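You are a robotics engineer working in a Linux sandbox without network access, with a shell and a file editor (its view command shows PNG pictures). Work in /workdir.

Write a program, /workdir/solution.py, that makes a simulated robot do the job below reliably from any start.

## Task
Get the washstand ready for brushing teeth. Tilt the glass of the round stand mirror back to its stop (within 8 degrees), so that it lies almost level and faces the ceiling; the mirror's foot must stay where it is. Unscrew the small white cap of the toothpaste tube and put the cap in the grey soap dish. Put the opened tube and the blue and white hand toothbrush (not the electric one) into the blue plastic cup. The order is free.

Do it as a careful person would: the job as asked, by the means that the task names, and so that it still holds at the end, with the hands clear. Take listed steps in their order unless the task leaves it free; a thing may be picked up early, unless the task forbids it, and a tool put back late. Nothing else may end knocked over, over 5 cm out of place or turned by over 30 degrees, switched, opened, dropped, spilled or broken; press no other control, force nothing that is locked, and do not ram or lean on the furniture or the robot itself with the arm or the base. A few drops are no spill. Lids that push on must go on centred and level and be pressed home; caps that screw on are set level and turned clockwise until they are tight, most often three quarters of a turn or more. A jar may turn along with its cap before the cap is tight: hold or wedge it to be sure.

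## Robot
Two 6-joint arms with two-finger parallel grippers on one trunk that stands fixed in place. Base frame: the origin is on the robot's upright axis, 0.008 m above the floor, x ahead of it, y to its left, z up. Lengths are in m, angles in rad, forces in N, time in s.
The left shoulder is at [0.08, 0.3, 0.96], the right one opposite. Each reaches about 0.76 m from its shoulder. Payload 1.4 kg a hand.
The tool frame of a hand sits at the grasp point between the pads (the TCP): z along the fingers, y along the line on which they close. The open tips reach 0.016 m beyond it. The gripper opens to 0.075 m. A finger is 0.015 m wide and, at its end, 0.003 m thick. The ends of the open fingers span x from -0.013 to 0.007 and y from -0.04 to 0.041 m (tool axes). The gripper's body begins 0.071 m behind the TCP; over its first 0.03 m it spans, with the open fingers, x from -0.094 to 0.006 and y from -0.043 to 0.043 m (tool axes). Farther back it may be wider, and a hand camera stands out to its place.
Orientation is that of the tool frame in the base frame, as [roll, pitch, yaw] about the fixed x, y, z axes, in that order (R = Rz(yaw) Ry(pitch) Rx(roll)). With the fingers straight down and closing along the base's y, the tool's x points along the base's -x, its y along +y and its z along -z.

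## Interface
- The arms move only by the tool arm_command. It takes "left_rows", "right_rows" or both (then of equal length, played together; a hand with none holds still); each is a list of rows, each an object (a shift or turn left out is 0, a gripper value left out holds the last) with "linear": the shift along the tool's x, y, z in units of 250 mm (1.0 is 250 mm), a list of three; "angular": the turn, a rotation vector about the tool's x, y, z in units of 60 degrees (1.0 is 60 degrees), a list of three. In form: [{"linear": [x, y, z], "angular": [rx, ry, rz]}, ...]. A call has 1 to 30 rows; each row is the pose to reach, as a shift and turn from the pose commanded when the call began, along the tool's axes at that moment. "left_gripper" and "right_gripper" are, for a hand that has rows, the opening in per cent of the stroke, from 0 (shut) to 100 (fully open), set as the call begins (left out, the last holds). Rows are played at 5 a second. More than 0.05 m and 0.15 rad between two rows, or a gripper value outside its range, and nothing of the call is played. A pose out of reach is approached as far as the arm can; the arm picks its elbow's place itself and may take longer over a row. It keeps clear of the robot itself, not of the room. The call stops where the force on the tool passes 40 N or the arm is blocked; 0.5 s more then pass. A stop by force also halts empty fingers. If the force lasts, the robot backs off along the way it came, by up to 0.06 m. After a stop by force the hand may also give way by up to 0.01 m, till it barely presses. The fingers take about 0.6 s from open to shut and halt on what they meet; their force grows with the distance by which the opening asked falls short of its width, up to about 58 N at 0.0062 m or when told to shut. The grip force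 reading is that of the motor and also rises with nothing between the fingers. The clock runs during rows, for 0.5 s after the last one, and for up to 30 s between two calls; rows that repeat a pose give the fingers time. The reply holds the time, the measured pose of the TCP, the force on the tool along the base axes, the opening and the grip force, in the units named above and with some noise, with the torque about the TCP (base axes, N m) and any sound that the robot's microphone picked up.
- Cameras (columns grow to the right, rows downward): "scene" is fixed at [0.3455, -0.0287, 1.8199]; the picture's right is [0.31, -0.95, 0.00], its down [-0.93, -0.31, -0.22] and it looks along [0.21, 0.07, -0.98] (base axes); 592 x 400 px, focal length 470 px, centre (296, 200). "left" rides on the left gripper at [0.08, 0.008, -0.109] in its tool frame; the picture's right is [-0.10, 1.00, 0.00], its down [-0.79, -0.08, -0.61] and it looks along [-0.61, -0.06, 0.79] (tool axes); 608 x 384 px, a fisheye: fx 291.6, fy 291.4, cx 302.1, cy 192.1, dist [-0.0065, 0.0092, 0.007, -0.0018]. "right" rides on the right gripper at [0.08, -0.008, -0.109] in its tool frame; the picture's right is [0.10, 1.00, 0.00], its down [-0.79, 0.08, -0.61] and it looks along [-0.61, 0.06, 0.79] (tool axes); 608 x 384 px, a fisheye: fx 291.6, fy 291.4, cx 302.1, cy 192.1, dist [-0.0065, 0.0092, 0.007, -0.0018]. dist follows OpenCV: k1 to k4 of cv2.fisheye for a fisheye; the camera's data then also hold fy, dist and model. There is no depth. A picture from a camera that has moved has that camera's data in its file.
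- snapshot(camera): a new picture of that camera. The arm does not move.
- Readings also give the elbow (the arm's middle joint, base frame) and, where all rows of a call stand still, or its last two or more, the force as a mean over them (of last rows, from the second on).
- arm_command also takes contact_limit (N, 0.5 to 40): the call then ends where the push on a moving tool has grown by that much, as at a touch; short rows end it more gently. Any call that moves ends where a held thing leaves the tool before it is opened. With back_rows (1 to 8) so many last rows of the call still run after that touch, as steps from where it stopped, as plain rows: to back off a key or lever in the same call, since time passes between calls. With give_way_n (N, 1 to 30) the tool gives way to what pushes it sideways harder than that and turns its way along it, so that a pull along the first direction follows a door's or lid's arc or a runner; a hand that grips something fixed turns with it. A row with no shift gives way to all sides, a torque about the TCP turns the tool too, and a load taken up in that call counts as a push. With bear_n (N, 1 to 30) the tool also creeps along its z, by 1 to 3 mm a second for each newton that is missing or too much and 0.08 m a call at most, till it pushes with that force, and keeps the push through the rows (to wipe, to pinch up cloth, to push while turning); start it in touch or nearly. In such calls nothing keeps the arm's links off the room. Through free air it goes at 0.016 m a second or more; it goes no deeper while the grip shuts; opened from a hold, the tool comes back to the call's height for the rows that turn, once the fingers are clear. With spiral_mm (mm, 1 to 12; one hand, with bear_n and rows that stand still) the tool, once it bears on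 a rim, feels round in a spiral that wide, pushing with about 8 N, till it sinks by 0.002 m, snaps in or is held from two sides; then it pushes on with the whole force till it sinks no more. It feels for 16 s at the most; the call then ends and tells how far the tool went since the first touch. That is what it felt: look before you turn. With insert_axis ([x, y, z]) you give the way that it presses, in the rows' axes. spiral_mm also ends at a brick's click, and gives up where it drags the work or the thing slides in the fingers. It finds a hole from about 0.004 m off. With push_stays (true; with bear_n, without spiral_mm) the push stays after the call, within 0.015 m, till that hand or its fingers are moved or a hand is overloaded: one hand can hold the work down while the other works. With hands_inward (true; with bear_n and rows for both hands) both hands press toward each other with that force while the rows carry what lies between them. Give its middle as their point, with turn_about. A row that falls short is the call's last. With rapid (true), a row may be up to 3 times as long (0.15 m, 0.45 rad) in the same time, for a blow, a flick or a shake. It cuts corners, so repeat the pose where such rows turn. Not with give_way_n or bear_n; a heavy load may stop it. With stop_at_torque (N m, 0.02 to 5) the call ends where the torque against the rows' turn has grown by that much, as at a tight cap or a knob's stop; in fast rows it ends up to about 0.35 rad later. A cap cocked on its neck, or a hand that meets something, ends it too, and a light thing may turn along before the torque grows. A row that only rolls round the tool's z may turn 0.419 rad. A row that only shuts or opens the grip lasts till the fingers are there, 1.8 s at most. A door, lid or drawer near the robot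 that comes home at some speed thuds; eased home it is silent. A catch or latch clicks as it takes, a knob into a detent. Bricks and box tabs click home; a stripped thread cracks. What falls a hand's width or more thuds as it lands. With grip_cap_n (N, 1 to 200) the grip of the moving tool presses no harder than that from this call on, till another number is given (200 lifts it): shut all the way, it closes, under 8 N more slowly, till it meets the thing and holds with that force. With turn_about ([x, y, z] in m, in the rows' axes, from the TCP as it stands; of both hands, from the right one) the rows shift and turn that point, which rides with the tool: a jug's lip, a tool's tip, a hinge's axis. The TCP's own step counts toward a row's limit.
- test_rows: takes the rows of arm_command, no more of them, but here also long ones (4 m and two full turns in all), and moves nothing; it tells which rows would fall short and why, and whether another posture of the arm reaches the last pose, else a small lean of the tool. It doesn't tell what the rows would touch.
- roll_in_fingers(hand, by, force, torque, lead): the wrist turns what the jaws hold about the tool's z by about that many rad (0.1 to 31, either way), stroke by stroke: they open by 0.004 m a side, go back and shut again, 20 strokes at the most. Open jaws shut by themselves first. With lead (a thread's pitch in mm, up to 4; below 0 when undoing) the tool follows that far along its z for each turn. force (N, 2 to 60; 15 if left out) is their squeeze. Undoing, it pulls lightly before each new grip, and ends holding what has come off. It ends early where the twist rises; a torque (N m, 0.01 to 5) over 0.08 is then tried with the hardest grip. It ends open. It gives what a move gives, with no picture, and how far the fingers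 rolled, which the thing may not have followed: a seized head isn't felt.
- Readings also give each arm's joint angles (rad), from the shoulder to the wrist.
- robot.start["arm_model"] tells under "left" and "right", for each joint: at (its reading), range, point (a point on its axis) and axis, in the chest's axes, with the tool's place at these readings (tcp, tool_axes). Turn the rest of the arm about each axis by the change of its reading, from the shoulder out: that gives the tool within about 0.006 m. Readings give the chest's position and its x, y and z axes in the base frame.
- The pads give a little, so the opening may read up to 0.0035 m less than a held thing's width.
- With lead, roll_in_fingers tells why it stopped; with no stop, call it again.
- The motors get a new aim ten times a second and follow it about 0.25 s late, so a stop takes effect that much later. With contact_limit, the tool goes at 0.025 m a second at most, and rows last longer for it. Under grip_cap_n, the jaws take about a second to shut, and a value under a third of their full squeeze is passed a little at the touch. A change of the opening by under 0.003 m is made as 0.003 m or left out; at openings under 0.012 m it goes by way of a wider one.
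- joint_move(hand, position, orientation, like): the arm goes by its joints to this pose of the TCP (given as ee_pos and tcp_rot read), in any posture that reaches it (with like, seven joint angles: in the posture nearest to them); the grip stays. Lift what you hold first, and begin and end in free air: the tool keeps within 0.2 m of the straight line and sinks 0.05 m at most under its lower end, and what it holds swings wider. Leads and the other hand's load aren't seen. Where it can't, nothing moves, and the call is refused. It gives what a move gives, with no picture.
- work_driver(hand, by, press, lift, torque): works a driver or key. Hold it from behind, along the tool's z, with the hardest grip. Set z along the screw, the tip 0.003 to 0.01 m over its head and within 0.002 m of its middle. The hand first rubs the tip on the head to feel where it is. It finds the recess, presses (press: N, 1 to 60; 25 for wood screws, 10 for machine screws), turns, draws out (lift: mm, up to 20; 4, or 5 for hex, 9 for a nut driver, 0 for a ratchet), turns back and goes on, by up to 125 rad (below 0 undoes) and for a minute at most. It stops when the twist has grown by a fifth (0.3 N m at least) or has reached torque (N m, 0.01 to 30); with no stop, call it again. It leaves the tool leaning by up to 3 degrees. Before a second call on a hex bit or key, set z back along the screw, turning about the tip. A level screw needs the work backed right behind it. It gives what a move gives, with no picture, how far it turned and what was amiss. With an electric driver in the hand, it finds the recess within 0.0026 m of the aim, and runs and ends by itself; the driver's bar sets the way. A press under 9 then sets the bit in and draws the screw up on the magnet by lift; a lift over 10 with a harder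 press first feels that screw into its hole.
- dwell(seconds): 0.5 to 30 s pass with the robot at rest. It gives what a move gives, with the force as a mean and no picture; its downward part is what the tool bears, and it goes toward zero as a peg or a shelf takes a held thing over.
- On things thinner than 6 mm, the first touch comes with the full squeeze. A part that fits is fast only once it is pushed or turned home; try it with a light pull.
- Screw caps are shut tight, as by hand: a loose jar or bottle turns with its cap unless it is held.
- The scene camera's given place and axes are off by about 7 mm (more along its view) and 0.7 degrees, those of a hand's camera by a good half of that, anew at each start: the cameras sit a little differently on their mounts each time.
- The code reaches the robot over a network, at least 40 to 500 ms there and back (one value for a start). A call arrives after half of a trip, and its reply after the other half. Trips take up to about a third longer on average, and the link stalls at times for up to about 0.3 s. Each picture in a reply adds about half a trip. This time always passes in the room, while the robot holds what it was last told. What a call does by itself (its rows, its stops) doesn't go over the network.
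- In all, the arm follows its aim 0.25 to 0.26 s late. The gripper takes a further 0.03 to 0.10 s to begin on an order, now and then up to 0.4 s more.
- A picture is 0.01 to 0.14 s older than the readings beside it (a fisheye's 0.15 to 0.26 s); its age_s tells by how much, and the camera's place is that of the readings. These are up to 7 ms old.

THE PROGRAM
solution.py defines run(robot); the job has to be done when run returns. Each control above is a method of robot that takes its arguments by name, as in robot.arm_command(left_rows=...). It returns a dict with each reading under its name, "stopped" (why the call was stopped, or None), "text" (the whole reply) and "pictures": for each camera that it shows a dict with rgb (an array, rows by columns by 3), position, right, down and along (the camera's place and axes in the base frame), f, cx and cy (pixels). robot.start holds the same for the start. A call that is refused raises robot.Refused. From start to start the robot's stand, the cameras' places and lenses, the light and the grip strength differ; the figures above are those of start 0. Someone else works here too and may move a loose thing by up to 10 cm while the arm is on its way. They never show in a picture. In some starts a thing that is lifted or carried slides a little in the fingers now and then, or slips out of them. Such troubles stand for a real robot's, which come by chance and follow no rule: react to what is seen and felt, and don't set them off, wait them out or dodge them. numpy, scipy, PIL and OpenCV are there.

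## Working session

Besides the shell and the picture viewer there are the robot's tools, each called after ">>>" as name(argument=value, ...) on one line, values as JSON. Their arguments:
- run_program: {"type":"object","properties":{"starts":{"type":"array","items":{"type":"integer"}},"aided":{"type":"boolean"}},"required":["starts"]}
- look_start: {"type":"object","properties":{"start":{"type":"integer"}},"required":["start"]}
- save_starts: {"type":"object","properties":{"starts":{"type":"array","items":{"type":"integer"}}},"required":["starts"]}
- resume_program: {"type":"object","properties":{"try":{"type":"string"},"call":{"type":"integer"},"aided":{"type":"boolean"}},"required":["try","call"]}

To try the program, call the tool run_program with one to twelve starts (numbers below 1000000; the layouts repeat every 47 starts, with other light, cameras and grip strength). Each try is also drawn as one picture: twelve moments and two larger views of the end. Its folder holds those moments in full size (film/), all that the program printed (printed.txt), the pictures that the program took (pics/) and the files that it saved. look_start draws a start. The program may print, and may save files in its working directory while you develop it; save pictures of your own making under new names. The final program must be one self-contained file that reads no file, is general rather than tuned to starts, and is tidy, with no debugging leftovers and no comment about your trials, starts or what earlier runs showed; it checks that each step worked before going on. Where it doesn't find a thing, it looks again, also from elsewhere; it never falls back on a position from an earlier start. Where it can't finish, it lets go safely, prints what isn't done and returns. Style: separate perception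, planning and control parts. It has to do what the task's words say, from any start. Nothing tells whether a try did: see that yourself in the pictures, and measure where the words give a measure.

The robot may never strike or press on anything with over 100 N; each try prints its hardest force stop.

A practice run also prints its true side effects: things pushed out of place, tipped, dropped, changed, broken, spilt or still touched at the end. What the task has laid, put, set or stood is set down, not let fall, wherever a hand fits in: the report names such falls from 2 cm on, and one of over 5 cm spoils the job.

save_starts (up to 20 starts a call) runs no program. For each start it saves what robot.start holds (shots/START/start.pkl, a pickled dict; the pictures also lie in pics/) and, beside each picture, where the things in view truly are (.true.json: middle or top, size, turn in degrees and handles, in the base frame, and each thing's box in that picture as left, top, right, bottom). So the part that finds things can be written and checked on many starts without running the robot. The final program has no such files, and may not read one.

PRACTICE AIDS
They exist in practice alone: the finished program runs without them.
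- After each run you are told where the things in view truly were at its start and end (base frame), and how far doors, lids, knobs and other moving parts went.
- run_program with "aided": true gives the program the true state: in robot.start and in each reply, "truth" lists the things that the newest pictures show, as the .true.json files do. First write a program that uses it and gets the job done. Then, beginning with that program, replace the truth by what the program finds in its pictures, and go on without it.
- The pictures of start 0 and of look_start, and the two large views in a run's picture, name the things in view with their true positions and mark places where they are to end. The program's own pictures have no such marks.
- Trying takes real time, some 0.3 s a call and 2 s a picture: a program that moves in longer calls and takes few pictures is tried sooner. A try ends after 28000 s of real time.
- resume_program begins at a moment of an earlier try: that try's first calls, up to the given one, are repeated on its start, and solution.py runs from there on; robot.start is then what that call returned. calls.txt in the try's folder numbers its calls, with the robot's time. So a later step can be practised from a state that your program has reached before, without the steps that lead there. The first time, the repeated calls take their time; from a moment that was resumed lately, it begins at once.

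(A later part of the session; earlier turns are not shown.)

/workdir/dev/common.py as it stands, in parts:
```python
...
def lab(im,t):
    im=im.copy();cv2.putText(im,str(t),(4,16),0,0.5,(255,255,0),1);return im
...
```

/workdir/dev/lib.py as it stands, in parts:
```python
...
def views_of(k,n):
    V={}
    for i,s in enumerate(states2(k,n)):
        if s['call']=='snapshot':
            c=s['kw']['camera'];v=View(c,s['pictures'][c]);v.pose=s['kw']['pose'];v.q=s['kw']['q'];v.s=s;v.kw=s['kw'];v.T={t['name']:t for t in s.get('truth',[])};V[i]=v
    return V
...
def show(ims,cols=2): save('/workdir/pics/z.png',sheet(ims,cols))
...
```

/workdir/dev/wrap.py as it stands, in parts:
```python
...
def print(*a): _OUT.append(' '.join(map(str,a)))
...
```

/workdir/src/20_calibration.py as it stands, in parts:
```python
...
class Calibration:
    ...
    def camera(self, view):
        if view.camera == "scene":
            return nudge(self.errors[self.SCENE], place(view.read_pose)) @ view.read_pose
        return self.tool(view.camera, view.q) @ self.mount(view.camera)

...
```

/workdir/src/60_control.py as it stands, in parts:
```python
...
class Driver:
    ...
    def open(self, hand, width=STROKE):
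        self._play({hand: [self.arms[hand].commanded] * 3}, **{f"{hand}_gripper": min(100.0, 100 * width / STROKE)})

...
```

```bash
cd /workdir && cat src/50_planning.py
```

```text
# ======================================================================================
# Planning: grips, poses and paths that the arms can reach without touching anything
# ======================================================================================

REST = {hand: aimed([1, 0, -0.8], EY, [0.38, 0.42 * SIDE[hand], 1.12]) for hand in HANDS}
RAISED = {hand: aimed([0.3, 0, -1], EY, [0.38, 0.3 * SIDE[hand], 0.98]) for hand in HANDS}
SURVEY_ANGLES = np.array([[-0.3, 0.5, 1.2, 1.2, 0.7, 0.8], [0.3, 0.0, 1.9, 0.3, 1.1, 1.6], [0.0, 0.1, 1.8, 0.5, 0.8, 0.9],
                          [-0.3, 0.5, 1.1, 1.2, 1.1, 1.4], [0.4, 0.4, 1.0, 1.2, 1.7, 0.8], [0.6, 0.2, 1.5, 1.0, 2.2, 0.8],
                          [0.5, 0.1, 1.3, 1.2, 1.8, 0.3], [0.3, 0.4, 1.3, 0.7, 1.2, -1.6]])
SURVEY = {"right": arm_chain("right", SURVEY_ANGLES)[0],
          "left": arm_chain("left", SURVEY_ANGLES[::-1] * [-1, 1, 1, 1, -1, -1] + [0, 0, 0, 0, np.pi, 0])[0]}
APPROACH = 0.05
CAP_HOLD = shift([-0.003, 0, TIP_REACH + 0.002]) @ turn(EY, np.pi / 2)
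IMPOSSIBLE = 100


def backed_off(tool, distance=APPROACH):
    return tool @ shift(-distance * EZ)


def straight_path(start, goal):
    part = np.linspace(0, 1, 200)
    change = difference(goal, start)
    return make_pose(turn(change[3:], part)[:, :3, :3] @ start[:3, :3], place(start) + part[:, None] * change[:3])


def joint_path(hand, start, goal, bulges=np.zeros(12), count=400):
    """Tool poses on a line in joint space that bulges out in its first and its second half."""
    part = np.linspace(0, 1, count)[:, None]
    first, last = arm_angles(hand, start)[0], arm_angles(hand, goal)[0]
    early, late = bulges[..., None, :6], bulges[..., None, 6:]
    return arm_chain(hand, first + part * (last - first) + 4 * part * (1 - part) * (early + part * (late - early)))[0]


def side_grip(along, tilt, roll, camera_side, depth):
    """A tool pose in the frame of a long thing, with the fingers closing across it.

    The hand's camera is toward the thing's far end where camera_side is above 0, else toward
    its origin. A tilt above 0 leans the hand toward its camera's side. The thing's axis passes
    the pads `depth` beyond the TCP.
    """
    along, depth = np.asarray(along)[..., None], np.asarray(depth)[..., None]
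    upright = aimed(-EZ, np.where(np.asarray(camera_side)[..., None] > 0, -EY, EY))
    return shift(along * EX) @ turn(EX, roll) @ upright @ turn(EY, -tilt) @ shift(-PAD_MIDDLE * EX - depth * EZ)


def cap_grip(roll):
    """A tool pose in the tube's frame that holds the cap from its top."""
    return shift(CAP_SEAT * EX) @ turn(EX, roll) @ inverse(CAP_HOLD)


def rating(*margins):
    """One score for several margins, each scaled so that 0 is the least and 1 is ample."""
    margins = np.array(np.broadcast_arrays(*margins))
    return (np.sqrt(np.clip(margins, 0, 1)) + 10 * np.minimum(margins, 0)).sum(0) - IMPOSSIBLE * (margins < 0).any(0)


def best_plan(score, ranges, what, count=2000):
    low, high = np.transpose(ranges)
    for seed in range(3):
        choice, value = maximise(score, low, high, count, seed=seed)
        if value > -IMPOSSIBLE / 2:
            return choice
    raise StepFailed(f"no way was found {what}")


class Planner:
    """Plans for the arms as they stand and the washstand as it was last seen; moves nothing."""

    def __init__(self, calibration, arms, washstand):
        self.calibration, self.arms, self.washstand = calibration, arms, washstand

    def reach(self, hand, *tools):
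        """The margin to the arm's full stretch and its joints' limits, both as read and in truth."""
        margins = []
        for tool in tools:
            for q, slack in (arm_angles(hand, tool), self.calibration.angles(hand, tool)):
                margins += [(slack - 0.012) / 0.03, np.minimum(q - JOINT_LOW, JOINT_HIGH - q).min(-1) / 0.2]
        return np.min(margins, 0)

    def _with_load(self, hand, tool):
        arm = self.arms[hand]
        balls = arm_balls(hand, tool, arm.width)
        if arm.load is None:
            return balls
        return np.concatenate([balls, moved_balls(tool @ arm.hold, SHAPES[arm.load])], -2)

    def _other_arm(self, hand):
        return self._with_load(OTHER[hand], self.arms[OTHER[hand]].tool)

    def _room_for(self, hand, balls):
        return np.minimum(self.washstand.clearance(balls), gap(balls, self._other_arm(hand)))

    def route(self, hand, goal):
        """A free path to the goal; a load stays low and above the counter."""
        arm = self.arms[hand]
        count = 30
        at_ends = self._room_for(hand, self._with_load(hand, np.array([arm.goal, goal])))
        steps = np.arange(count)
        needed = np.minimum(0.012, np.minimum(at_ends[0] + 0.001 * steps, at_ends[1] + 0.001 * steps[::-1]) - 0.003)
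        wanted = np.minimum(0.04, np.minimum(at_ends[0] + 0.006 * steps, at_ends[1] + 0.006 * steps[::-1]))

        def score(bulges):
            tools = joint_path(hand, arm.goal, goal, bulges, count)
            room = (self._room_for(hand, self._with_load(hand, tools)) - needed) / (wanted - needed)
            reach = self.reach(hand, tools)
            value = 3 * rating(room.min(1), 10 * (reach.min(1) - np.minimum(0, reach[:, [0, -1]].min(1))) + 1)
            if arm.load:
                load = apply(tools @ arm.hold, SHAPES[arm.load][:, :3].mean(0))[..., 0, :]
                value += 10 * np.minimum(self.washstand.inside_edge(load), 0.08).mean(1)
                value -= 4 * (load[..., 2].max(1) - load[:, [0, -1], 2].max(1))
            return value - 0.5 * np.linalg.norm(bulges, axis=1)

        low, high = np.full(12, -0.6), np.full(12, 0.6)
        for size in (0.3, 1, 2):
            bulges, value = maximise(score, size * low, size * high, count=200, start=np.zeros(12))
            if value > -IMPOSSIBLE / 2:
                return joint_path(hand, arm.goal, goal, bulges)
        raise StepFailed(f"no free path was found for the {hand} hand")

    def pick(self, hand, name, grips, width, then=lambda grip: 0):
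        """The tool pose that takes a long thing off the counter, with the fingertips just above it.

        grips holds the ranges of along, tilt and camera_side; then(grip) rates a grip's later use.
        """
        pose = self.washstand.poses[name]
        upright = np.arctan2(-pose[2, 1], pose[2, 2])

        def tools(along, tilt, camera_side, roll):
            tool = pose @ side_grip(along, tilt, upright + roll, camera_side, 0)
            tips = finger_balls(tool, width)
            spare = (tips[..., 2] - tips[..., 3]).min(-1) - self.washstand.counter - 0.001
            return shift(-spare[..., None] * EZ) @ tool

        def score(trials):
            along, tilt, _, roll = trials.T
            tool = tools(*trials.T)
            way = np.array([tool, shift(APPROACH * EZ) @ tool])
            value = rating(self.reach(hand, *way), self._room_for(hand, limb_balls(hand, way)).min(0) / 0.02,
                           self.washstand.clearance(finger_balls(tool, width), ("counter", name)) / 0.01 + 0.3)
            return value + then(inverse(pose) @ tool) - 4 * roll**2 - 0.5 * tilt**2

        choice = best_plan(score, grips + [(-20 * DEG, 20 * DEG)], f"for the {hand} hand to pick up the {name}")
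        return tools(*choice)

    def meeting(self, holder, grip, ranges, width, twist=0.0):
        """Where to hold a load so that the other hand can take it by grip(*choice), and that grip.

        With a twist, the load points upward and the other hand can turn that far about its axis.
        """
        taker, arm = OTHER[holder], self.arms[holder]
        middle = SHAPES[arm.load][:, :3].mean(0)
        now = arm.goal @ arm.hold

        def poses(x, y, height, yaw, pitch, roll):
            spot = np.stack([x, y, self.washstand.counter + height], -1)
            return shift(spot) @ turn(EZ, yaw) @ turn(EY, pitch) @ turn(EX, roll) @ shift(-middle)

        def score(trials):
            pose = poses(*trials.T[:6])
            holding = pose @ inverse(arm.hold)
            taking = [pose @ turn(EX, angle) @ grip(*trials.T[6:]) for angle in np.linspace(0, twist, 4 if twist else 1)]
            holding, taking = np.array([holding, backed_off(holding)]), np.array(taking + [backed_off(taking[0]), backed_off(taking[-1])])
            margins = np.full((6, len(trials)), -5.0)
            margins[0], margins[1] = self.reach(holder, *holding), self.reach(taker, *taking)
            hopeful = np.argsort(-np.minimum(margins[:2], 0).sum(0))[:400]
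            first = arm_balls(holder, holding[:, hopeful], arm.width + 0.02)
            second = arm_balls(taker, taking[:, hopeful], width)
            margins[2, hopeful] = (np.minimum(gap(first[0], second).min(0), gap(first[1], second[0])) - 0.005) / 0.015
            margins[3, hopeful] = (self.washstand.clearance(first).min(0) - 0.015) / 0.025
            margins[4, hopeful] = (self.washstand.clearance(second).min(0) - 0.015) / 0.025
            margins[3] = np.minimum(margins[3], (self.washstand.clearance(moved_balls(pose, SHAPES[arm.load][[0, -1]])) - 0.02) / 0.02)
            margins[5] = self.washstand.inside_edge(apply(pose, middle)[:, 0]) / 0.1
            return rating(*margins) - 4 * trials[:, 2]

        where = [(0.4, 0.65), (-0.15, 0.15), (0.05, 0.25), (-np.pi, np.pi), (-1.2, -0.3 if twist else 1.2), (-np.pi, np.pi)]
        choice = best_plan(score, where + ranges, f"to bring the {arm.load} to the {taker} hand", count=30000)
        return poses(*choice[:6]) @ inverse(arm.hold), grip(*choice[6:])

    def mirror_stroke(self, press):
        """Tool poses that push the glass to its stop with the fingertips and then `press` farther."""
        pivot = self.washstand.poses["mirror"] @ shift(MIRROR_PIVOT * EZ)
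        tilts = np.r_[np.full(30, self.washstand.mirror_tilt), np.linspace(self.washstand.mirror_tilt, MIRROR_STOP, 80),
                      np.full(10, MIRROR_STOP)]
        off_glass = MIRROR_HALF_THICKNESS + np.r_[np.linspace(0.04, 0, 30), np.zeros(80), np.linspace(0, -press, 10)]

        def tools(lean, yaw, radius, rows):
            tips = pivot @ turn(EY, tilts[rows, None]) @ shift(-off_glass[rows, None, None] * EX + radius[:, None] * EZ)
            attitude = pivot @ turn(EZ, yaw) @ turn(EY, -lean) @ aimed(-EZ, EY)
            return make_pose(attitude[:, :3, :3], place(tips)) @ shift([-0.005, 0, -TIP_REACH])

        def score(trials):
            lean, yaw, radius = trials.T
            value = rating(self.reach("left", *tools(lean, yaw, radius, [0, 30, 70, -1])))
            return value - (lean - 45 * DEG)**2 - yaw**2 + 20 * radius

        choice = best_plan(score, [(35 * DEG, 55 * DEG), (-0.5, 0.5), (0.035, 0.05)], "to reach the mirror")
        return tools(*choice[:, None], slice(None))[:, 0]

    def lay_in_dish(self, hand):
        """The tool pose that sets the cap down on the floor of the dish."""
        arm, dish = self.arms[hand], self.washstand.poses["dish"]
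        ring = CAP_RADIUS * np.roll(heading(np.arange(12) * np.pi / 6), 1, axis=1)
        rims = apply(arm.hold, np.vstack([ring, ring + CAP_LENGTH * EX]))
        lowest = np.vstack([np.c_[rims, np.zeros(len(rims))], finger_balls(np.eye(4), arm.width + 0.012)])

        def tools(x, y, yaw, lean, roll):
            tool = shift(apply(dish, np.stack([x, y, 0 * x], -1))) @ turn(EZ, yaw) @ turn(EY, -lean) @ aimed(-EZ, EY)
            tool = tool @ turn(EZ, roll) @ shift(-rims.mean(0))
            balls = moved_balls(tool, lowest)
            return shift((dish[2, 3] + DISH_FLOOR - (balls[..., 2] - balls[..., 3]).min(-1))[:, None] * EZ) @ tool

        def score(trials):
            tool = tools(*trials.T)
            way = np.array([tool, shift(APPROACH * EZ) @ tool])
            room = self._room_for(hand, arm_balls(hand, way, arm.width + 0.012)).min(0)
            value = rating(self.reach(hand, *way), (room - 0.003) / 0.015, (-dish_outline_distance(trials[:, :2]) - 0.02) / 0.025)
            return value - trials[:, 3]**2

        ranges = [(-0.045, 0.045), (-0.025, 0.025), (-1.5, 1.5), (0, 55 * DEG), (-1.5, 1.5)]
        return tools(*best_plan(score, ranges, "to reach the dish")[:, None])[0]

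    def stand_in_cup(self, hand):
        """Tool poses above the cup, with the load standing on the cup's floor, and backed off from it."""
        arm, cup = self.arms[hand], self.washstand.poses["cup"]
        shape = SHAPES[arm.load]

        def tools(foot_x, foot_y, rim_x, rim_y, yaw):
            foot = np.stack([foot_x, foot_y, 0 * yaw + CUP_FLOOR], -1)
            along = np.stack([rim_x, rim_y, 0 * yaw + CUP_HEIGHT], -1) - foot
            standing = aimed(along, heading(yaw), place(cup) + foot) @ turn(EY, -np.pi / 2)
            poses = np.array([standing @ shift(out * EX) for out in np.linspace(CUP_HEIGHT + 0.02, 0, 5)])
            way = poses @ inverse(arm.hold)
            return poses, np.array([way[0], way[-1], backed_off(way[-1])])

        def score(trials):
            poses, way = tools(*trials.T)
            load = moved_balls(poses, shape)
            from_wall = self.washstand.clearance(load, set(self.washstand.poses) - {"cup"} | {"counter"}).min(0)
            from_others = self.washstand.clearance(load, ("counter", "cup")).min(0)
            room = self._room_for(hand, arm_balls(hand, way, arm.width + 0.02)).min(0)
            value = rating(self.reach(hand, *way), (from_wall - 0.002) / 0.005, (from_others + 0.002) / 0.012, (room - 0.002) / 0.012)
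            return value + 20 * np.hypot(trials[:, 2], trials[:, 3]) - 20 * np.hypot(trials[:, 0], trials[:, 1])

        ranges = [(-0.02, 0.02)] * 2 + [(-0.028, 0.028)] * 2 + [(-np.pi, np.pi)]
        return tools(*best_plan(score, ranges, f"to stand the {arm.load} in the cup", count=4000))[1]
```

```bash
cd /workdir && cat src/60_control.py dev/ex3.py dev/wrap.py dev/lib.py dev/common.py
```

```text
# ======================================================================================
# Control: makes the soft arms go where the plans say
# ======================================================================================

def read_tool(reply, hand):
    return make_pose(Rotation.from_euler("xyz", reply[f"{hand}_tcp_rot"]).as_matrix(), reply[f"{hand}_ee_pos"])


class Arm:
    """The state of one arm. Each joint trails its command, on the side that it last came from."""

    FRICTION_LAG = np.array([0.005, 0.011, 0.0065, 0.0055, 0.0065, 0.005])
    GEAR_PLAY = np.array([0.0023, 0.0008, 0.0003, 0.0003, 0.0007, 0.0007])

    def __init__(self, hand, calibration, reply):
        self.hand, self.calibration = hand, calibration
        self.update(reply)
        self.commanded = self.read_pose
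        self.sense, self.lag, self.trim = np.zeros(6), self.FRICTION_LAG, np.zeros(6)
        self.goal_q = self.q
        self.load, self.hold = None, None

    def update(self, reply):
        self.read_pose = read_tool(reply, self.hand)
        self.width = reply[f"{self.hand}_gripper_width"]

    def angles_at(self, read_pose):
        return arm_angles(self.hand, read_pose)[0] - self.sense * self.GEAR_PLAY

    @property
    def q(self):
        return self.angles_at(self.read_pose)

    @property
    def tool(self):
        return self.calibration.tool(self.hand, self.q)

    @property
    def goal(self):
        return self.calibration.tool(self.hand, self.goal_q)

    def command_for(self, q):
        """The pose to command next so that the joints come to rest at q."""
        self.sense = np.clip(self.sense + (q - self.goal_q) / 0.001, -1, 1)
        kept = np.exp(-np.abs(q - self.goal_q).max() / 0.3)
        self.lag, self.trim = self.FRICTION_LAG + kept * (self.lag - self.FRICTION_LAG), kept * self.trim
        self.goal_q = q
        return arm_chain(self.hand, q + self.sense * self.lag + self.trim)[0]

    def corrected_command(self):
        """The pose to command next so that the joints make up for what they missed."""
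        miss = self.goal_q - self.q
        miss[np.abs(miss) < 0.0015] = 0
        self.trim = np.clip(self.trim + miss / 2, -0.025, 0.025)
        self.lag = np.clip(self.lag + self.sense * miss / 2, 0, 0.025)
        self.sense = np.where(miss == 0, self.sense, np.sign(miss))
        return self.command_for(self.goal_q)

    def row(self, pose):
        step = inverse(self.commanded) @ pose
        return {"linear": (place(step) / 0.25).tolist(),
                "angular": (Rotation.from_matrix(step[:3, :3]).as_rotvec() / (60 * DEG)).tolist()}


def paced(path, speed):
    """Poses along a finely sampled path, one for each row, with a gentle start and end."""
    steps = np.array([difference(b, a) for a, b in zip(path, path[1:])]).reshape(-1, 2, 3)
    limits = [0.2 * speed, min(0.11, 1.2 * speed)]
    progress = np.r_[0, np.cumsum((np.linalg.norm(steps, axis=-1) / limits).max(1))]
    count = int(progress[-1]) + 3
    pace = np.minimum(1, np.minimum(np.arange(count) + 1, count - np.arange(count)) / 3)
    while pace.sum() < progress[-1]:
        pace = np.insert(pace, len(pace) // 2, 1)
    picks = np.searchsorted(progress, np.cumsum(pace) / pace.sum() * progress[-1])
    return path[np.r_[np.minimum(picks[:-1], len(path) - 1), -1]]


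class Driver:
    """Moves the arms and the fingers and takes the pictures."""

    FAST, CARRY, SLOW = 0.18, 0.1, 0.035

    def __init__(self, robot):
        self.robot = robot
        views = {camera: View(camera, picture) for camera, picture in robot.start["pictures"].items()}
        self.calibration = Calibration({hand: read_tool(robot.start, hand) for hand in HANDS}, views)
        self.arms = {hand: Arm(hand, self.calibration, robot.start) for hand in HANDS}

    def _call(self, control, **arguments):
        try:
            reply = getattr(self.robot, control)(**arguments)
        except self.robot.Refused as refusal:
            raise StepFailed(f"{control} was refused: {refusal}") from refusal
        for hand, arm in self.arms.items():
            if f"{hand}_ee_pos" in reply:
                arm.update(reply)
        return reply

    def look(self, camera):
        view = View(camera, self._call("snapshot", camera=camera)["pictures"][camera])
        if camera in self.arms:
            view.q = self.arms[camera].angles_at(view.read_pose @ inverse(self.calibration.read_mounts[camera]))
        view.pose = self.calibration.camera(view)
        return view

    def wait(self, seconds):
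        self._call("dwell", seconds=seconds)

    def relax(self, hand):
        """Commands the pose that the arm has, after a call that left the commanded one unknown."""
        arm = self.arms[hand]
        arm.goal_q, arm.commanded, arm.trim = arm.q, arm.read_pose, np.zeros(6)
        self._call("joint_move", hand=hand, position=place(arm.commanded).tolist(),
                   orientation=Rotation.from_matrix(arm.commanded[:3, :3]).as_euler("xyz").tolist())

    def _play(self, commands, **options):
        length = max(map(len, commands.values()))
        commands = {hand: poses + poses[-1:] * (length - len(poses)) for hand, poses in commands.items()}
        for first in range(0, length, 30):
            part = {hand: poses[first:first + 30] for hand, poses in commands.items()}
            rows = {f"{hand}_rows": [self.arms[hand].row(pose) for pose in poses] for hand, poses in part.items()}
            reply = self._call("arm_command", **rows, **options)
            for hand, poses in part.items():
                self.arms[hand].commanded = poses[-1]
            if reply["stopped"]:
                for hand in part:
                    self.relax(hand)
                raise StepFailed(f"a move was stopped: {reply['stopped']}")

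    def follow(self, paths, speed):
        """Takes each hand along its finely sampled path of true tool poses."""
        commands = {}
        for hand, path in paths.items():
            angles, _ = self.calibration.angles(hand, paced(path, speed))
            commands[hand] = [self.arms[hand].command_for(q) for q in angles]
        self._play(commands)

    def straight(self, hand, goal, speed=SLOW):
        self.follow({hand: straight_path(self.arms[hand].goal, goal)}, speed)

    def settle(self, hand, tolerance=0.001):
        """Corrects the command until the TCP is at its goal."""
        arm = self.arms[hand]
        for _ in range(5):
            miss = difference(arm.goal, arm.tool)
            if np.linalg.norm(miss[:3]) < tolerance and np.linalg.norm(miss[3:]) < 1.5 * DEG:
                return
            self._play({hand: [arm.corrected_command()] * 2})

    def open(self, hand, width=STROKE):
        self._play({hand: [self.arms[hand].commanded] * 3}, **{f"{hand}_gripper": min(100.0, 100 * width / STROKE)})

    def grip(self, hand, force):
        """Shuts the fingers with that force and gives the width of what they hold."""
        arm = self.arms[hand]
        self._play({hand: [arm.commanded] * 7}, grip_cap_n=force, **{f"{hand}_gripper": 0})
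        for _ in range(6):
            before = arm.width
            self.wait(0.6)
            if abs(arm.width - before) < 0.00025:
                break
        return arm.width


def run(robot):
    d=Driver(robot);cal=d.calibration;A=d.arms;L,R=A['left'],A['right']
    def show(t,h):
        l=robot.last;print(len(robot.log),t,'t%.0f'%l['clock'],(difference(A[h].tool,A[h].goal)*1000).round(1),'F',l[h+'_contact_force'],'w',l[h+'_gripper_width'],l[h+'_grasp_force'])
    def tr(*names):
        d.look('scene');print('   ',[(n[-4:],robot.T[n]['centre'],robot.T[n].get('yaw'),robot.T[n].get('tilt'),robot.T[n].get('now')) for n in names])
    TU,CA,BR,CU='toothpaste tube','toothpaste tube cap','spare toothbrush','plastic cup'
    def true_poses():
        d.look('scene');T=robot.T;P={}
        for k,n in(('cup',CU),('dish','soap dish'),('mirror','stand mirror')):P[k]=shift([*T[n]['centre'][:2],cal.counter])@turn(EZ,(T[n]['yaw']+180)*DEG)
        c,k=np.array(T[TU]['centre']),np.array(T[CA]['centre']);x=unit(k-c);y=unit(np.cross(EZ,x))
        P['tube']=make_pose(np.c_[x,y,np.cross(x,y)],c-0.079*x)
        b=T[BR];P['brush']=shift(np.array(b['centre'])-[0,0,0.004])@turn(EZ,b['yaw']*DEG)@shift([-0.095,0,0])
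        return P
    def go(h,T): d.follow({h:pl.route(h,T)},d.CARRY if A[h].load else d.FAST)
    def both(): d.look('left');d.look('right')
    d.follow({h:straight_path(A[h].goal,RAISED[h]) for h in HANDS},d.CARRY)
    d.follow({h:joint_path(h,A[h].goal,REST[h]) for h in HANDS},d.FAST)
    sc=d.look('scene');V=[]
    for k in range(8):
        d.follow({h:joint_path(h,A[h].goal,SURVEY[h][k]) for h in HANDS},d.FAST);V+=[d.look(h) for h in HANDS]
    d.follow({h:joint_path(h,A[h].goal,REST[h]) for h in HANDS},d.FAST)
    print([int(cal.add_view(sc,v)) for v in V],cal.counter)
    for h in HANDS:cal.add_fingertips([v for v in V if v.camera==h])
    W=Washstand(cal.counter);W.poses=P=true_poses();pl=Planner(cal,A,W)
    W.edge_distances=((MAP_XY-place(P['mirror'])[:2])@axis(P['mirror'],0)[:2]+0.16).astype(np.float32)
    st=pl.mirror_stroke(0.002);d.open('left',0.02);go('left',st[0]);d.look('left')
    d.follow({'left':st},0.025);d.settle('left',0.002);show('m','left');tr('tilting mirror glass','stand mirror')
    d.straight('left',shift([-0.03,0,0.05])@L.goal);d.look('left');W.mirror_tilt=MIRROR_STOP;go('left',REST['left']);d.look('left')
    def pick(name,grips,w,force):
        d.open('right',w)
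        for _ in range(3):
            W.poses[name]=p=true_poses()[name]
            T=pl.pick('right',name,grips,w);go('right',shift(APPROACH*EZ)@T);d.settle('right',0.003);d.look('right')
            if np.abs(true_poses()[name]-p).max()>0.02:print('MOVED');continue
            d.straight('right',shift(0.01*EZ)@T);d.settle('right');d.straight('right',T);d.settle('right');show('at','right');d.look('right')
            if np.abs(true_poses()[name]-p).max()>0.02:print('MOVED2');d.straight('right',shift(APPROACH*EZ)@T);continue
            break
        d.grip('right',force);show('grip','right');d.look('right');R.load=name;R.hold=inverse(R.tool)@W.poses.pop(name)
        d.straight('right',shift(APPROACH*EZ)@T);show('up','right');d.look('right')
    def meet(h,grip,ranges,w,force,fix,twist=0):
        o=OTHER[h];T,g=pl.meeting(h,grip,ranges,w,twist);go(h,T);d.settle(h);d.open(o,w)
        go(o,backed_off(A[h].tool@A[h].hold@g));d.settle(o);both();Pt=true_poses()['tube'];P=A[h].tool@A[h].hold
        if fix:
            y=unit(np.cross(axis(P,2),axis(Pt,0)));P2=make_pose(np.c_[axis(Pt,0),y,np.cross(axis(Pt,0),y)],place(Pt));print('   hold err',(difference(inverse(P)@P2,np.eye(4))*1000).round(1));P=P2;A[h].hold=inverse(A[h].tool)@P
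        d.straight(o,P@g);d.settle(o);show('meet',o);both();d.grip(o,force);show('grip',o);show('held',h);both()
    def swap(h):
        o=OTHER[h];assert A[o].width>0.003;A[o].load,A[o].hold=A[h].load,inverse(A[o].tool)@A[h].tool@A[h].hold;A[h].load=None
        d.open(h,A[h].width+0.02);d.straight(h,backed_off(A[h].goal));both();show('swapped',o);tr(TU,CA);go(h,REST[h])
    pick('tube',[(0.12,0.125),(0,50*DEG),(1,1)],0.045,20);tr(TU,CA)
    meet('right',lambda a,t,r,c:side_grip(a,t,np.sign(r)*np.pi/2,c,0),[(0.06,0.07),(-0.2,0.5),(-1,1),(-1,1)],0.04,25,1);swap('right')
    TW=2.2;meet('left',cap_grip,[(-np.pi,np.pi)],0.04,30,1,TW);tr(TU,CA)
    P=L.tool@L.hold;g=inverse(P)@R.goal
    def along():return (inverse(L.tool@L.hold)@R.tool)[0,3]
    for k in range(12):
        d.follow({'right':P@turn(EX,np.linspace(0,TW,200))@g},d.FAST);a0=along();d.look('right');tr(TU,CA)
        T=R.goal;d.straight('right',backed_off(T,0.012),0.015);a1=along();print('stroke',k,'%.4f %.4f'%(a0,a1-a0),R.width,robot.last['right_contact_force'],robot.last['right_ft_torque'])
        if a1-a0>0.007:break
        d.straight('right',T);d.open('right',0.035);d.follow({'right':P@turn(EX,np.linspace(TW,0,200))@g},d.FAST)
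        P=L.tool@L.hold;g=shift(0.0007*EX)@g;d.straight('right',P@g);d.settle('right',0.0015);d.look('right');d.grip('right',30)
    R.load='cap';R.hold=CAP_HOLD
    d.straight('right',backed_off(R.goal),0.02);show('off','right');both();tr(TU,CA)
    W.poses['dish']=true_poses()['dish']
    T=pl.lay_in_dish('right');go('right',shift(APPROACH*EZ)@T);d.settle('right');d.look('right');tr('soap dish');d.straight('right',T);d.settle('right');show('dish','right');tr(CA)
    d.open('right',R.width+0.012);R.load=None;d.straight('right',shift(APPROACH*EZ)@T);d.look('right');tr(CA);go('right',REST['right'])
    meet('left',lambda a,t,r:side_grip(a,t,np.round(r)*np.pi/2,-1,0.003),[(0.12,0.125),(0.2,0.4),(-0.5,3.5)],0.045,20,0);swap('left')
    def cup(name):
        W.poses['cup']=true_poses()['cup']
        a,b,c=pl.stand_in_cup('right');go('right',a);d.settle('right');both();tr(name,CU);d.straight('right',b);d.settle('right');show('in','right');both();tr(name,CU)
        W.poses[R.load]=R.tool@R.hold;d.open('right',R.width+0.02);R.load=None;d.straight('right',c);both();tr(name,CU);go('right',REST['right']);both();tr(name,CU)
    cup(TU)
    pick('brush',[(0.115,0.12),(-0.44,-0.3),(-1,-1)],0.03,20);tr(BR);cup(BR)


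import pickle as _pk, traceback as _tb
np.set_printoptions(precision=4,suppress=True,linewidth=170)
class _Log:
    def __init__(s,r): s.r=r;s.start=r.start;s.Refused=r.Refused;s.log=[('start',{},r.start)];s.last=dict(r.start);s.T={t['name']:t for t in r.start.get('truth',[])}
    def __getattr__(s,n):
        def f(**kw):
            r=getattr(s.r,n)(**kw);s.log.append((n,kw,r));s.last.update(r);s.T.update({t['name']:t for t in r.get('truth',[])});return r
        return f
    def note(s,k,v): s.log.append(('note',{k:v},{}))
_run=run
_look=Driver.look
def _look2(s,c):
    v=_look(s,c);s.robot.log[-1][1].update(pose=v.pose,q=v.q,tools={h:a.tool for h,a in s.arms.items()},errors=s.calibration.errors.copy(),loads={h:(a.load,a.hold,a.width) for h,a in s.arms.items()});v.index=len(s.robot.log)-1;return v
Driver.look=_look2
import builtins as _b
_OUT=[]
def print(*a): _OUT.append(' '.join(map(str,a)))
def run(robot):
    global LOG
    LOG=_Log(robot)
    try:_run(LOG)
    except Exception: print(_tb.format_exc()[-1500:])
    finally:open('out.txt','w').write('\n'.join(_OUT)+'\n');_b.print(_OUT[-1][-300:]);_pk.dump(LOG.log,open('log.pkl','wb'))
import glob as _g
from common import *
for _f in sorted(_g.glob('/workdir/src/[0-8]*.py')): exec(compile(open(_f).read(),_f,'exec'))
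def states2(k,n):
    log=pickle.load(open(f'/workdir/runs/{k:03d}_start{n}/log.pkl','rb'));S=[];cur={}
    for nm,kw,r in log:
        cur=dict(cur);cur.update(r);cur['call']=nm;cur['kw']=kw;S.append(cur)
    return S
def readpose(s,h): return make_pose(Rotation.from_euler('xyz',s[h+'_tcp_rot']).as_matrix(),s[h+'_ee_pos'])
def newcal(s):
    return Calibration(View('scene',s['pictures']['scene']).read_pose,{h:inverse(readpose(s,h))@View(h,s['pictures'][h]).read_pose for h in HANDS})
def views_of(k,n):
    V={}
    for i,s in enumerate(states2(k,n)):
        if s['call']=='snapshot':
            c=s['kw']['camera'];v=View(c,s['pictures'][c]);v.pose=s['kw']['pose'];v.q=s['kw']['q'];v.s=s;v.kw=s['kw'];v.T={t['name']:t for t in s.get('truth',[])};V[i]=v
    return V
def crop(v,p,half=60,zoom=3,im=None):
    c=v.project(np.array(p,float));im=v.rgb if im is None else im
    return cv2.resize(cv2.getRectSubPix(im,(2*half,2*half),tuple(map(float,c.round()-0.5))),None,fx=zoom,fy=zoom,interpolation=cv2.INTER_CUBIC)
def show(ims,cols=2): save('/workdir/pics/z.png',sheet(ims,cols))
def euler_pose(t):
    "axis of a tube from its truth: yaw of its x axis and tilt of its z"
    return t['yaw'],t['tilt']
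def tube_truth(T,zhint=EZ):
    c,k=np.array(T['toothpaste tube']['centre']),np.array(T['toothpaste tube cap']['centre']);x=unit(k-c);y=unit(np.cross(zhint,x))
    return make_pose(np.c_[x,y,np.cross(x,y)],c-0.079*x)
import json,pickle,numpy as np,cv2
def start(n): return pickle.load(open(f'/workdir/shots/{n}/start.pkl','rb'))
def truth(n):
    T={}
    for c in ['left','right','scene']:
        for t in json.load(open(f'/workdir/shots/{n}/pics/000_{c}.true.json'))['things']:
            T[t['name']]=dict(t,cam=c)
    return T
def save(p,rgb): cv2.imwrite(p,rgb[...,::-1] if rgb.ndim==3 else rgb)
def sheet(ims,cols):
    h=max(i.shape[0] for i in ims);w=max(i.shape[1] for i in ims)
    rows=(len(ims)+cols-1)//cols
    S=np.zeros((rows*h,cols*w,3),np.uint8)
    for k,i in enumerate(ims):
        S[k//cols*h:k//cols*h+i.shape[0],k%cols*w:k%cols*w+i.shape[1]]=i
    return S
import glob,os
def rdir(k): return sorted(glob.glob(f'/workdir/runs/{k:03d}_*'))[0]
def pic(k,name):
    f=glob.glob(f'{rdir(k)}/pics/{name:03d}_*.png')[0] if isinstance(name,int) else f'{rdir(k)}/pics/{name}.png'
    d=json.load(open(f[:-3]+'json'));d={a:(np.array(b) if isinstance(b,list) else b) for a,b in d.items()}
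    d['rgb']=cv2.imread(f)[...,::-1].copy();d['name']=os.path.basename(f)[:-4];return d
def lab(im,t):
    im=im.copy();cv2.putText(im,str(t),(4,16),0,0.5,(255,255,0),1);return im
def picsheet(k,names,cols=3,out='/workdir/pics/z.png',scale=1):
    save(out,sheet([lab(cv2.resize(pic(k,n)['rgb'],None,fx=scale,fy=scale,interpolation=cv2.INTER_AREA if scale<1 else cv2.INTER_CUBIC),pic(k,n)['name']) for n in names],cols))
np.set_printoptions(precision=4,suppress=True,linewidth=170)
def states(k):
    log=pickle.load(open(rdir(k)+'/log.pkl','rb'));S=[];cur={}
    for n,kw,r in log:
        cur=dict(cur);cur.update(r);cur['call']=n;cur['kw']=kw;S.append(cur)
    return S
```

View /workdir/start0/pics/000_scene.png

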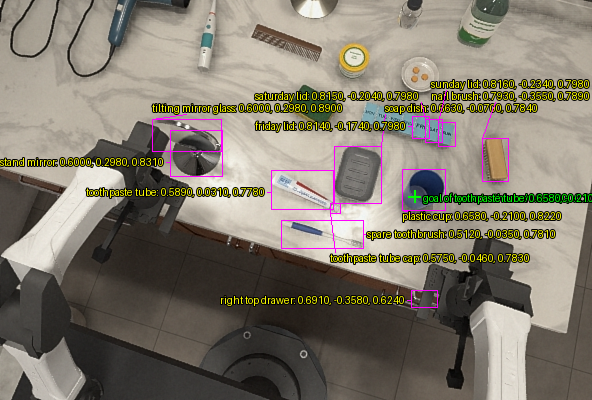

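```bash
cd /workdir && ls runs/007_start4 && cat runs/007_start4/out.txt | cut -c1-220 | head -80; cd dev; python3 -c "
from lib import *
V=views_of(7,4)
print([(i,v.camera[0]) for i,v in V.items()])
for t in json.load(open('/workdir/shots/0/pics/000_scene.true.json'))['things']: print(t)
"
```

```text
calls.txt
film
film.png
log.pkl
out.txt
pics
printed.txt
solution.py
[1, 1, 1, 1, 1, 1, 1, 1, 1, 1, 1, 1, 1, 1, 1, 1] 0.7842019079712603
39 m t73 [ 0.8 -1.1  2.  -0.5 -6.8 -2.1] F [-3.5, -0.1, 3.7] w 0.0202 0.1
    [('lass', [0.616, 0.165, 0.902], None, None, 80.0), ('rror', [0.616, 0.165, 0.844], 180.0, 0, None)]
61 at t103 [ 0.3 -0.5 -0.2  0.5 -2.7  0.5] F [5.8, 0.9, -1.0] w 0.0451 0.1
65 grip t109 [-3.3 -1.2 -1.3 -1.6 11.8 -1.8] F [1.1, 0.2, 0.3] w 0.0193 16.3
67 up t111 [-3.8 -1.9 -6.5 -1.1 19.3 -2.8] F [-0.2, 0.0, -3.1] w 0.0193 16.6
    [('tube', [0.592, -0.102, 0.835], 167.0, 86, None), (' cap', [0.574, -0.178, 0.84], 167.0, 86, None)]
   hold err [ 0.1 -1.8 -1.1  0.  -2.6  0.8]
84 meet t136 [ 0.5 -0.3  0.3  0.8 -1.8  2.3] F [-1.8, 2.2, 1.5] w 0.0403 0.0
88 grip t141 [ 0.8 -0.1 -1.1  0.5  4.   3.1] F [-3.6, 4.5, 1.6] w 0.0087 26.5
88 held t141 [-0.4  0.1  0.7  1.5  1.7  1.5] F [-0.4, 0.6, -3.1] w 0.0207 23.9
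94 swapped t145 [ 0.8 -0.1 -1.1 -0.3  3.5  3.8] F [-3.8, 3.8, 2.2] w 0.0081 23.6
    [('tube', [0.545, -0.153, 0.867], 129.0, 107, None), (' cap', [0.482, -0.193, 0.844], 129.0, 107, None)]
   hold err [ 0.8  1.1 -1.4 -0.  -5.4 -5. ]
108 meet t171 [ 0.8  0.3  0.1 -1.4 -0.9  0.8] F [-2.1, -0.1, 0.5] w 0.0406 0.1
112 grip t175 [ 0.7 -0.  -0.7 -6.  -2.6  3.9] F [-2.8, 0.1, 0.6] w 0.0168 26.8
112 held t175 [-0.4  0.5  0.7 -0.8  1.1  0.7] F [-4.2, 1.9, 1.0] w 0.0081 24.1
    [('tube', [0.559, -0.134, 0.892], 129.0, 73, None), (' cap', [0.511, -0.192, 0.915], 129.0, 73, None)]
    [('tube', [0.559, -0.134, 0.894], 130.0, 73, None), (' cap', [0.512, -0.193, 0.917], -125.0, 72, None)]
stroke 0 0.1673 0.0015 0.0168 [5.5, 2.5, -3.3] [-0.02, -0.11, -0.16]
    [('tube', [0.558, -0.134, 0.895], 128.0, 71, None), (' cap', [0.51, -0.193, 0.921], -25.0, 71, None)]
stroke 1 0.1681 0.0019 0.0168 [3.8, 2.0, -2.7] [0.03, -0.05, -0.13]
    [('tube', [0.561, -0.133, 0.894], 128.0, 72, None), (' cap', [0.511, -0.192, 0.919], 134.0, 72, None)]
stroke 2 0.1702 0.0121 0.0168 [3.3, 1.0, -0.8] [0.01, -0.06, -0.03]
150 off t235 [-0.3 -0.3  0.4 -0.2  4.7  1.7] F [1.4, 1.8, -0.4] w 0.0168 28.0
    [('tube', [0.561, -0.133, 0.894], 128.0, 72, None), (' cap', [0.472, -0.237, 0.938], 134.0, 72, None)]
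    [('dish', [0.662, -0.205, 0.796], 180.0, 0, None)]
168 dish t254 [-0.5 -0.6 -0.5 -0.2 -2.3 -1.7] F [3.1, 1.7, -1.7] w 0.0168 27.2
    [(' cap', [0.642, -0.207, 0.803], 38.0, 36, None)]
    [(' cap', [0.646, -0.206, 0.801], 31.0, 16, None)]
194 meet t295 [-0.   0.1 -0.7 -0.5  3.9 -1.9] F [2.6, -0.3, -1.3] w 0.0448 0.1
198 grip t300 [ 0.1  0.3 -0.8  0.4  1.2 -1.2] F [1.2, -0.9, -0.3] w 0.0227 16.2
198 held t300 [-0.8  0.7  0.4 -1.3  0.   2.4] F [0.9, -3.0, -2.5] w 0.0084 23.7
204 swapped t304 [ 0.1  0.3 -0.8  0.4  1.2 -1.2] F [1.8, -1.1, -0.7] w 0.0199 16.6
    [('tube', [0.549, -0.139, 0.902], 173.0, 128, None), (' cap', [0.646, -0.206, 0.801], 31.0, 16, None)]
    [('tube', [0.687, -0.317, 0.979], -52.0, 16, None), (' cup', [0.651, -0.345, 0.834], 180.0, 0, None)]
217 in t333 [ 0.2 -0.6 -0.   0.6 -0.1 -3.6] F [-3.9, 0.4, -0.2] w 0.0199 16.5
    [('tube', [0.662, -0.337, 0.865], -53.0, 16, None), (' cup', [0.651, -0.345, 0.834], 180.0, 0, None)]
    [('tube', [0.662, -0.336, 0.861], -51.0, 24, None), (' cup', [0.651, -0.345, 0.834], 179.0, 0, None)]
    [('tube', [0.662, -0.336, 0.861], -51.0, 24, None), (' cup', [0.651, -0.345, 0.834], 179.0, 0, None)]
239 at t359 [-0.6 -0.3 -0.3 -6.1  4.2  2.4] F [2.2, 1.2, 1.6] w 0.03 0.0
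243 grip t364 [-1.  -0.5 -1.2 -0.9  2.7  2.6] F [0.4, 0.6, 2.3] w 0.0095 32.3
245 up t366 [-1.6 -0.8 -2.8 -5.2  8.   5.1] F [0.4, -0.2, -2.7] w 0.0095 32.4
    [('rush', [0.511, -0.165, 0.841], -90.0, 1, None)]
    [('rush', [0.619, -0.363, 1.001], -133.0, 95, None), (' cup', [0.651, -0.345, 0.834], 179.0, 0, None)]
259 in t387 [ 0.4 -0.1 -0.4 -1.5 -0.1  6.4] F [-1.7, 0.7, 1.9] w 0.0095 32.5
    [('rush', [0.629, -0.355, 0.883], -137.0, 95, None), (' cup', [0.652, -0.344, 0.834], 179.0, 0, None)]
    [('rush', [0.624, -0.36, 0.881], -135.0, 100, None), (' cup', [0.652, -0.344, 0.834], 179.0, 0, None)]
    [('rush', [0.624, -0.36, 0.881], -135.0, 100, None), (' cup', [0.652, -0.344, 0.834], 179.0, 0, None)]
[(3, 's'), (5, 'l'), (6, 'r'), (8, 'l'), (9, 'r'), (11, 'l'), (12, 'r'), (14, 'l'), (15, 'r'), (17, 'l'), (18, 'r'), (20, 'l'), (21, 'r'), (23, 'l'), (24, 'r'), (26, 'l'), (27, 'r'), (29, 's'), (32, 'l'), (39, 's'), (41, 'l'), (43, 'l'), (45, 's'), (48, 'r'), (49, 's'), (61, 'r'), (62, 's'), (65, 'r'), (67, 'r'), (68, 's'), (79, 'l'), (80, 'r'), (81, 's'), (84, 'l'), (85, 'r'), (88, 'l'), (89, 'r'), (92, 'l'), (93, 'r'), (94, 's'), (103, 'l'), (104, 'r'), (105, 's'), (108, 'l'), (109, 'r'), (112, 'l'), (113, 'r'), (114, 's'), (116, 'r'), (117, 's'), (126, 'r'), (130, 'r'), (131, 's'), (142, 'r'), (146, 'r'), (147, 's'), (150, 'l'), (151, 'r'), (152, 's'), (153, 's'), (160, 'r'), (161, 's'), (168, 's'), (171, 'r'), (172, 's'), (187, 'l'), (188, 'r'), (189, 's'), (194, 'l'), (195, 'r'), (198, 'l'), (199, 'r'), (202, 'l'), (203, 'r'), (204, 's'), (206, 's'), (209, 'l'), (210, 'r'), (211, 's'), (217, 'l'), (218, 'r'), (219, 's'), (222, 'l'), (223, 'r'), (224, 's'), (226, 'l'), (227, 'r'), (228, 's'), (230, 's'), (232, 'r'), (233, 's'), (239, 'r'), (240, 's'), (243, 'r'), (245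, 'r'), (246, 's'), (247, 's'), (253, 'l'), (254, 'r'), (255, 's'), (259, 'l'), (260, 'r'), (261, 's'), (264, 'l'), (265, 'r'), (266, 's'), (268, 'l'), (269, 'r'), (270, 's')]
{'name': 'tilting mirror glass', 'centre': [0.6, 0.298, 0.89], 'handles': [[0.6, 0.298, 0.956]], 'moves': 'turns', 'axis': [-0.03, 1.0, 0.0], 'pivot': [0.6, 0.298, 0.89], 'now': 0.0, 'shut_open': [0.0, 80.0], 'box': [152, 119, 221, 151]}
{'name': 'spare toothbrush', 'centre': [0.512, -0.035, 0.781], 'size': [0.19, 0.015, 0.017], 'yaw': -88.0, 'tilt': 0, 'foot_top_z': [0.772, 0.789], 'handles': [[0.51, 0.003, 0.777]], 'box': [281, 220, 363, 248]}
{'name': 'plastic cup', 'centre': [0.658, -0.21, 0.822], 'size': [0.074, 0.072, 0.1], 'yaw': -178.0, 'tilt': 0, 'foot_top_z': [0.772, 0.872], 'box': [402, 169, 445, 210]}
{'name': 'toothpaste tube', 'centre': [0.589, 0.031, 0.778], 'size': [0.037, 0.02, 0.158], 'yaw': 169.0, 'tilt': 86, 'foot_top_z': [0.763, 0.793], 'box': [271, 170, 333, 209]}
{'name': 'stand mirror', 'centre': [0.6, 0.298, 0.831], 'size': [0.112, 0.162, 0.118], 'yaw': -178.0, 'tilt': 0, 'foot_top_z': [0.772, 0.891], 'box': [170, 130, 222, 176]}
{'name': 'toothpaste tube cap', 'centre': [0.575, -0.046, 0.783], 'size': [0.018, 0.018, 0.017], 'yaw': 169.0, 'tilt': 86, 'foot_top_z': [0.773, 0.792], 'box': [330, 203, 340, 213]}
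{'name': 'soap dish', 'centre': [0.663, -0.07, 0.784], 'size': [0.125, 0.09, 0.024], 'yaw': -178.0, 'tilt': 0, 'foot_top_z': [0.772, 0.796], 'box': [334, 146, 381, 203]}
{'name': 'right top drawer', 'centre': [0.691, -0.358, 0.624], 'handles': [[0.453, -0.365, 0.65]], 'moves': 'slides', 'axis': [-1.0, -0.03, 0.0], 'now': 0.0, 'shut_open': [0.0, 0.38], 'box': [411, 290, 437, 307]}
{'name': 'nail brush', 'centre': [0.793, -0.355, 0.789], 'size': [0.095, 0.036, 0.034], 'yaw': -158.0, 'tilt': 0, 'foot_top_z': [0.772, 0.806], 'box': [482, 138, 508, 181]}
{'name': 'sunday lid', 'centre': [0.816, -0.234, 0.798], 'handles': [[0.793, -0.235, 0.798]], 'moves': 'turns', 'axis': [-0.03, 1.0, 0.0], 'pivot': [0.841, -0.233, 0.798], 'now': -0.0, 'shut_open': [0.0, 115.0], 'box': [438, 122, 455, 146]}
{'name': 'saturday lid', 'centre': [0.815, -0.204, 0.798], 'handles': [[0.792, -0.205, 0.798]], 'moves': 'turns', 'axis': [-0.03, 1.0, 0.0], 'pivot': [0.84, -0.203, 0.798], 'now': -0.0, 'shut_open': [0.0, 115.0], 'box': [425, 119, 442, 142]}
{'name': 'friday lid', 'centre': [0.814, -0.174, 0.798], 'handles': [[0.791, -0.175, 0.798]], 'moves': 'turns', 'axis': [-0.03, 1.0, 0.0], 'pivot': [0.839, -0.173, 0.798], 'now': -0.0, 'shut_open': [0.0, 115.0], 'box': [412, 116, 429, 138]}
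```

```bash
cd /workdir/dev; python3 -c "
from lib import *
V=views_of(7,4)
show([lab(V[i].rgb,(i,V[i].camera)) for i in [3,32,41,48,61,67,79,80,103,104,108,109]],3)
"
```

```text
(no output)
```

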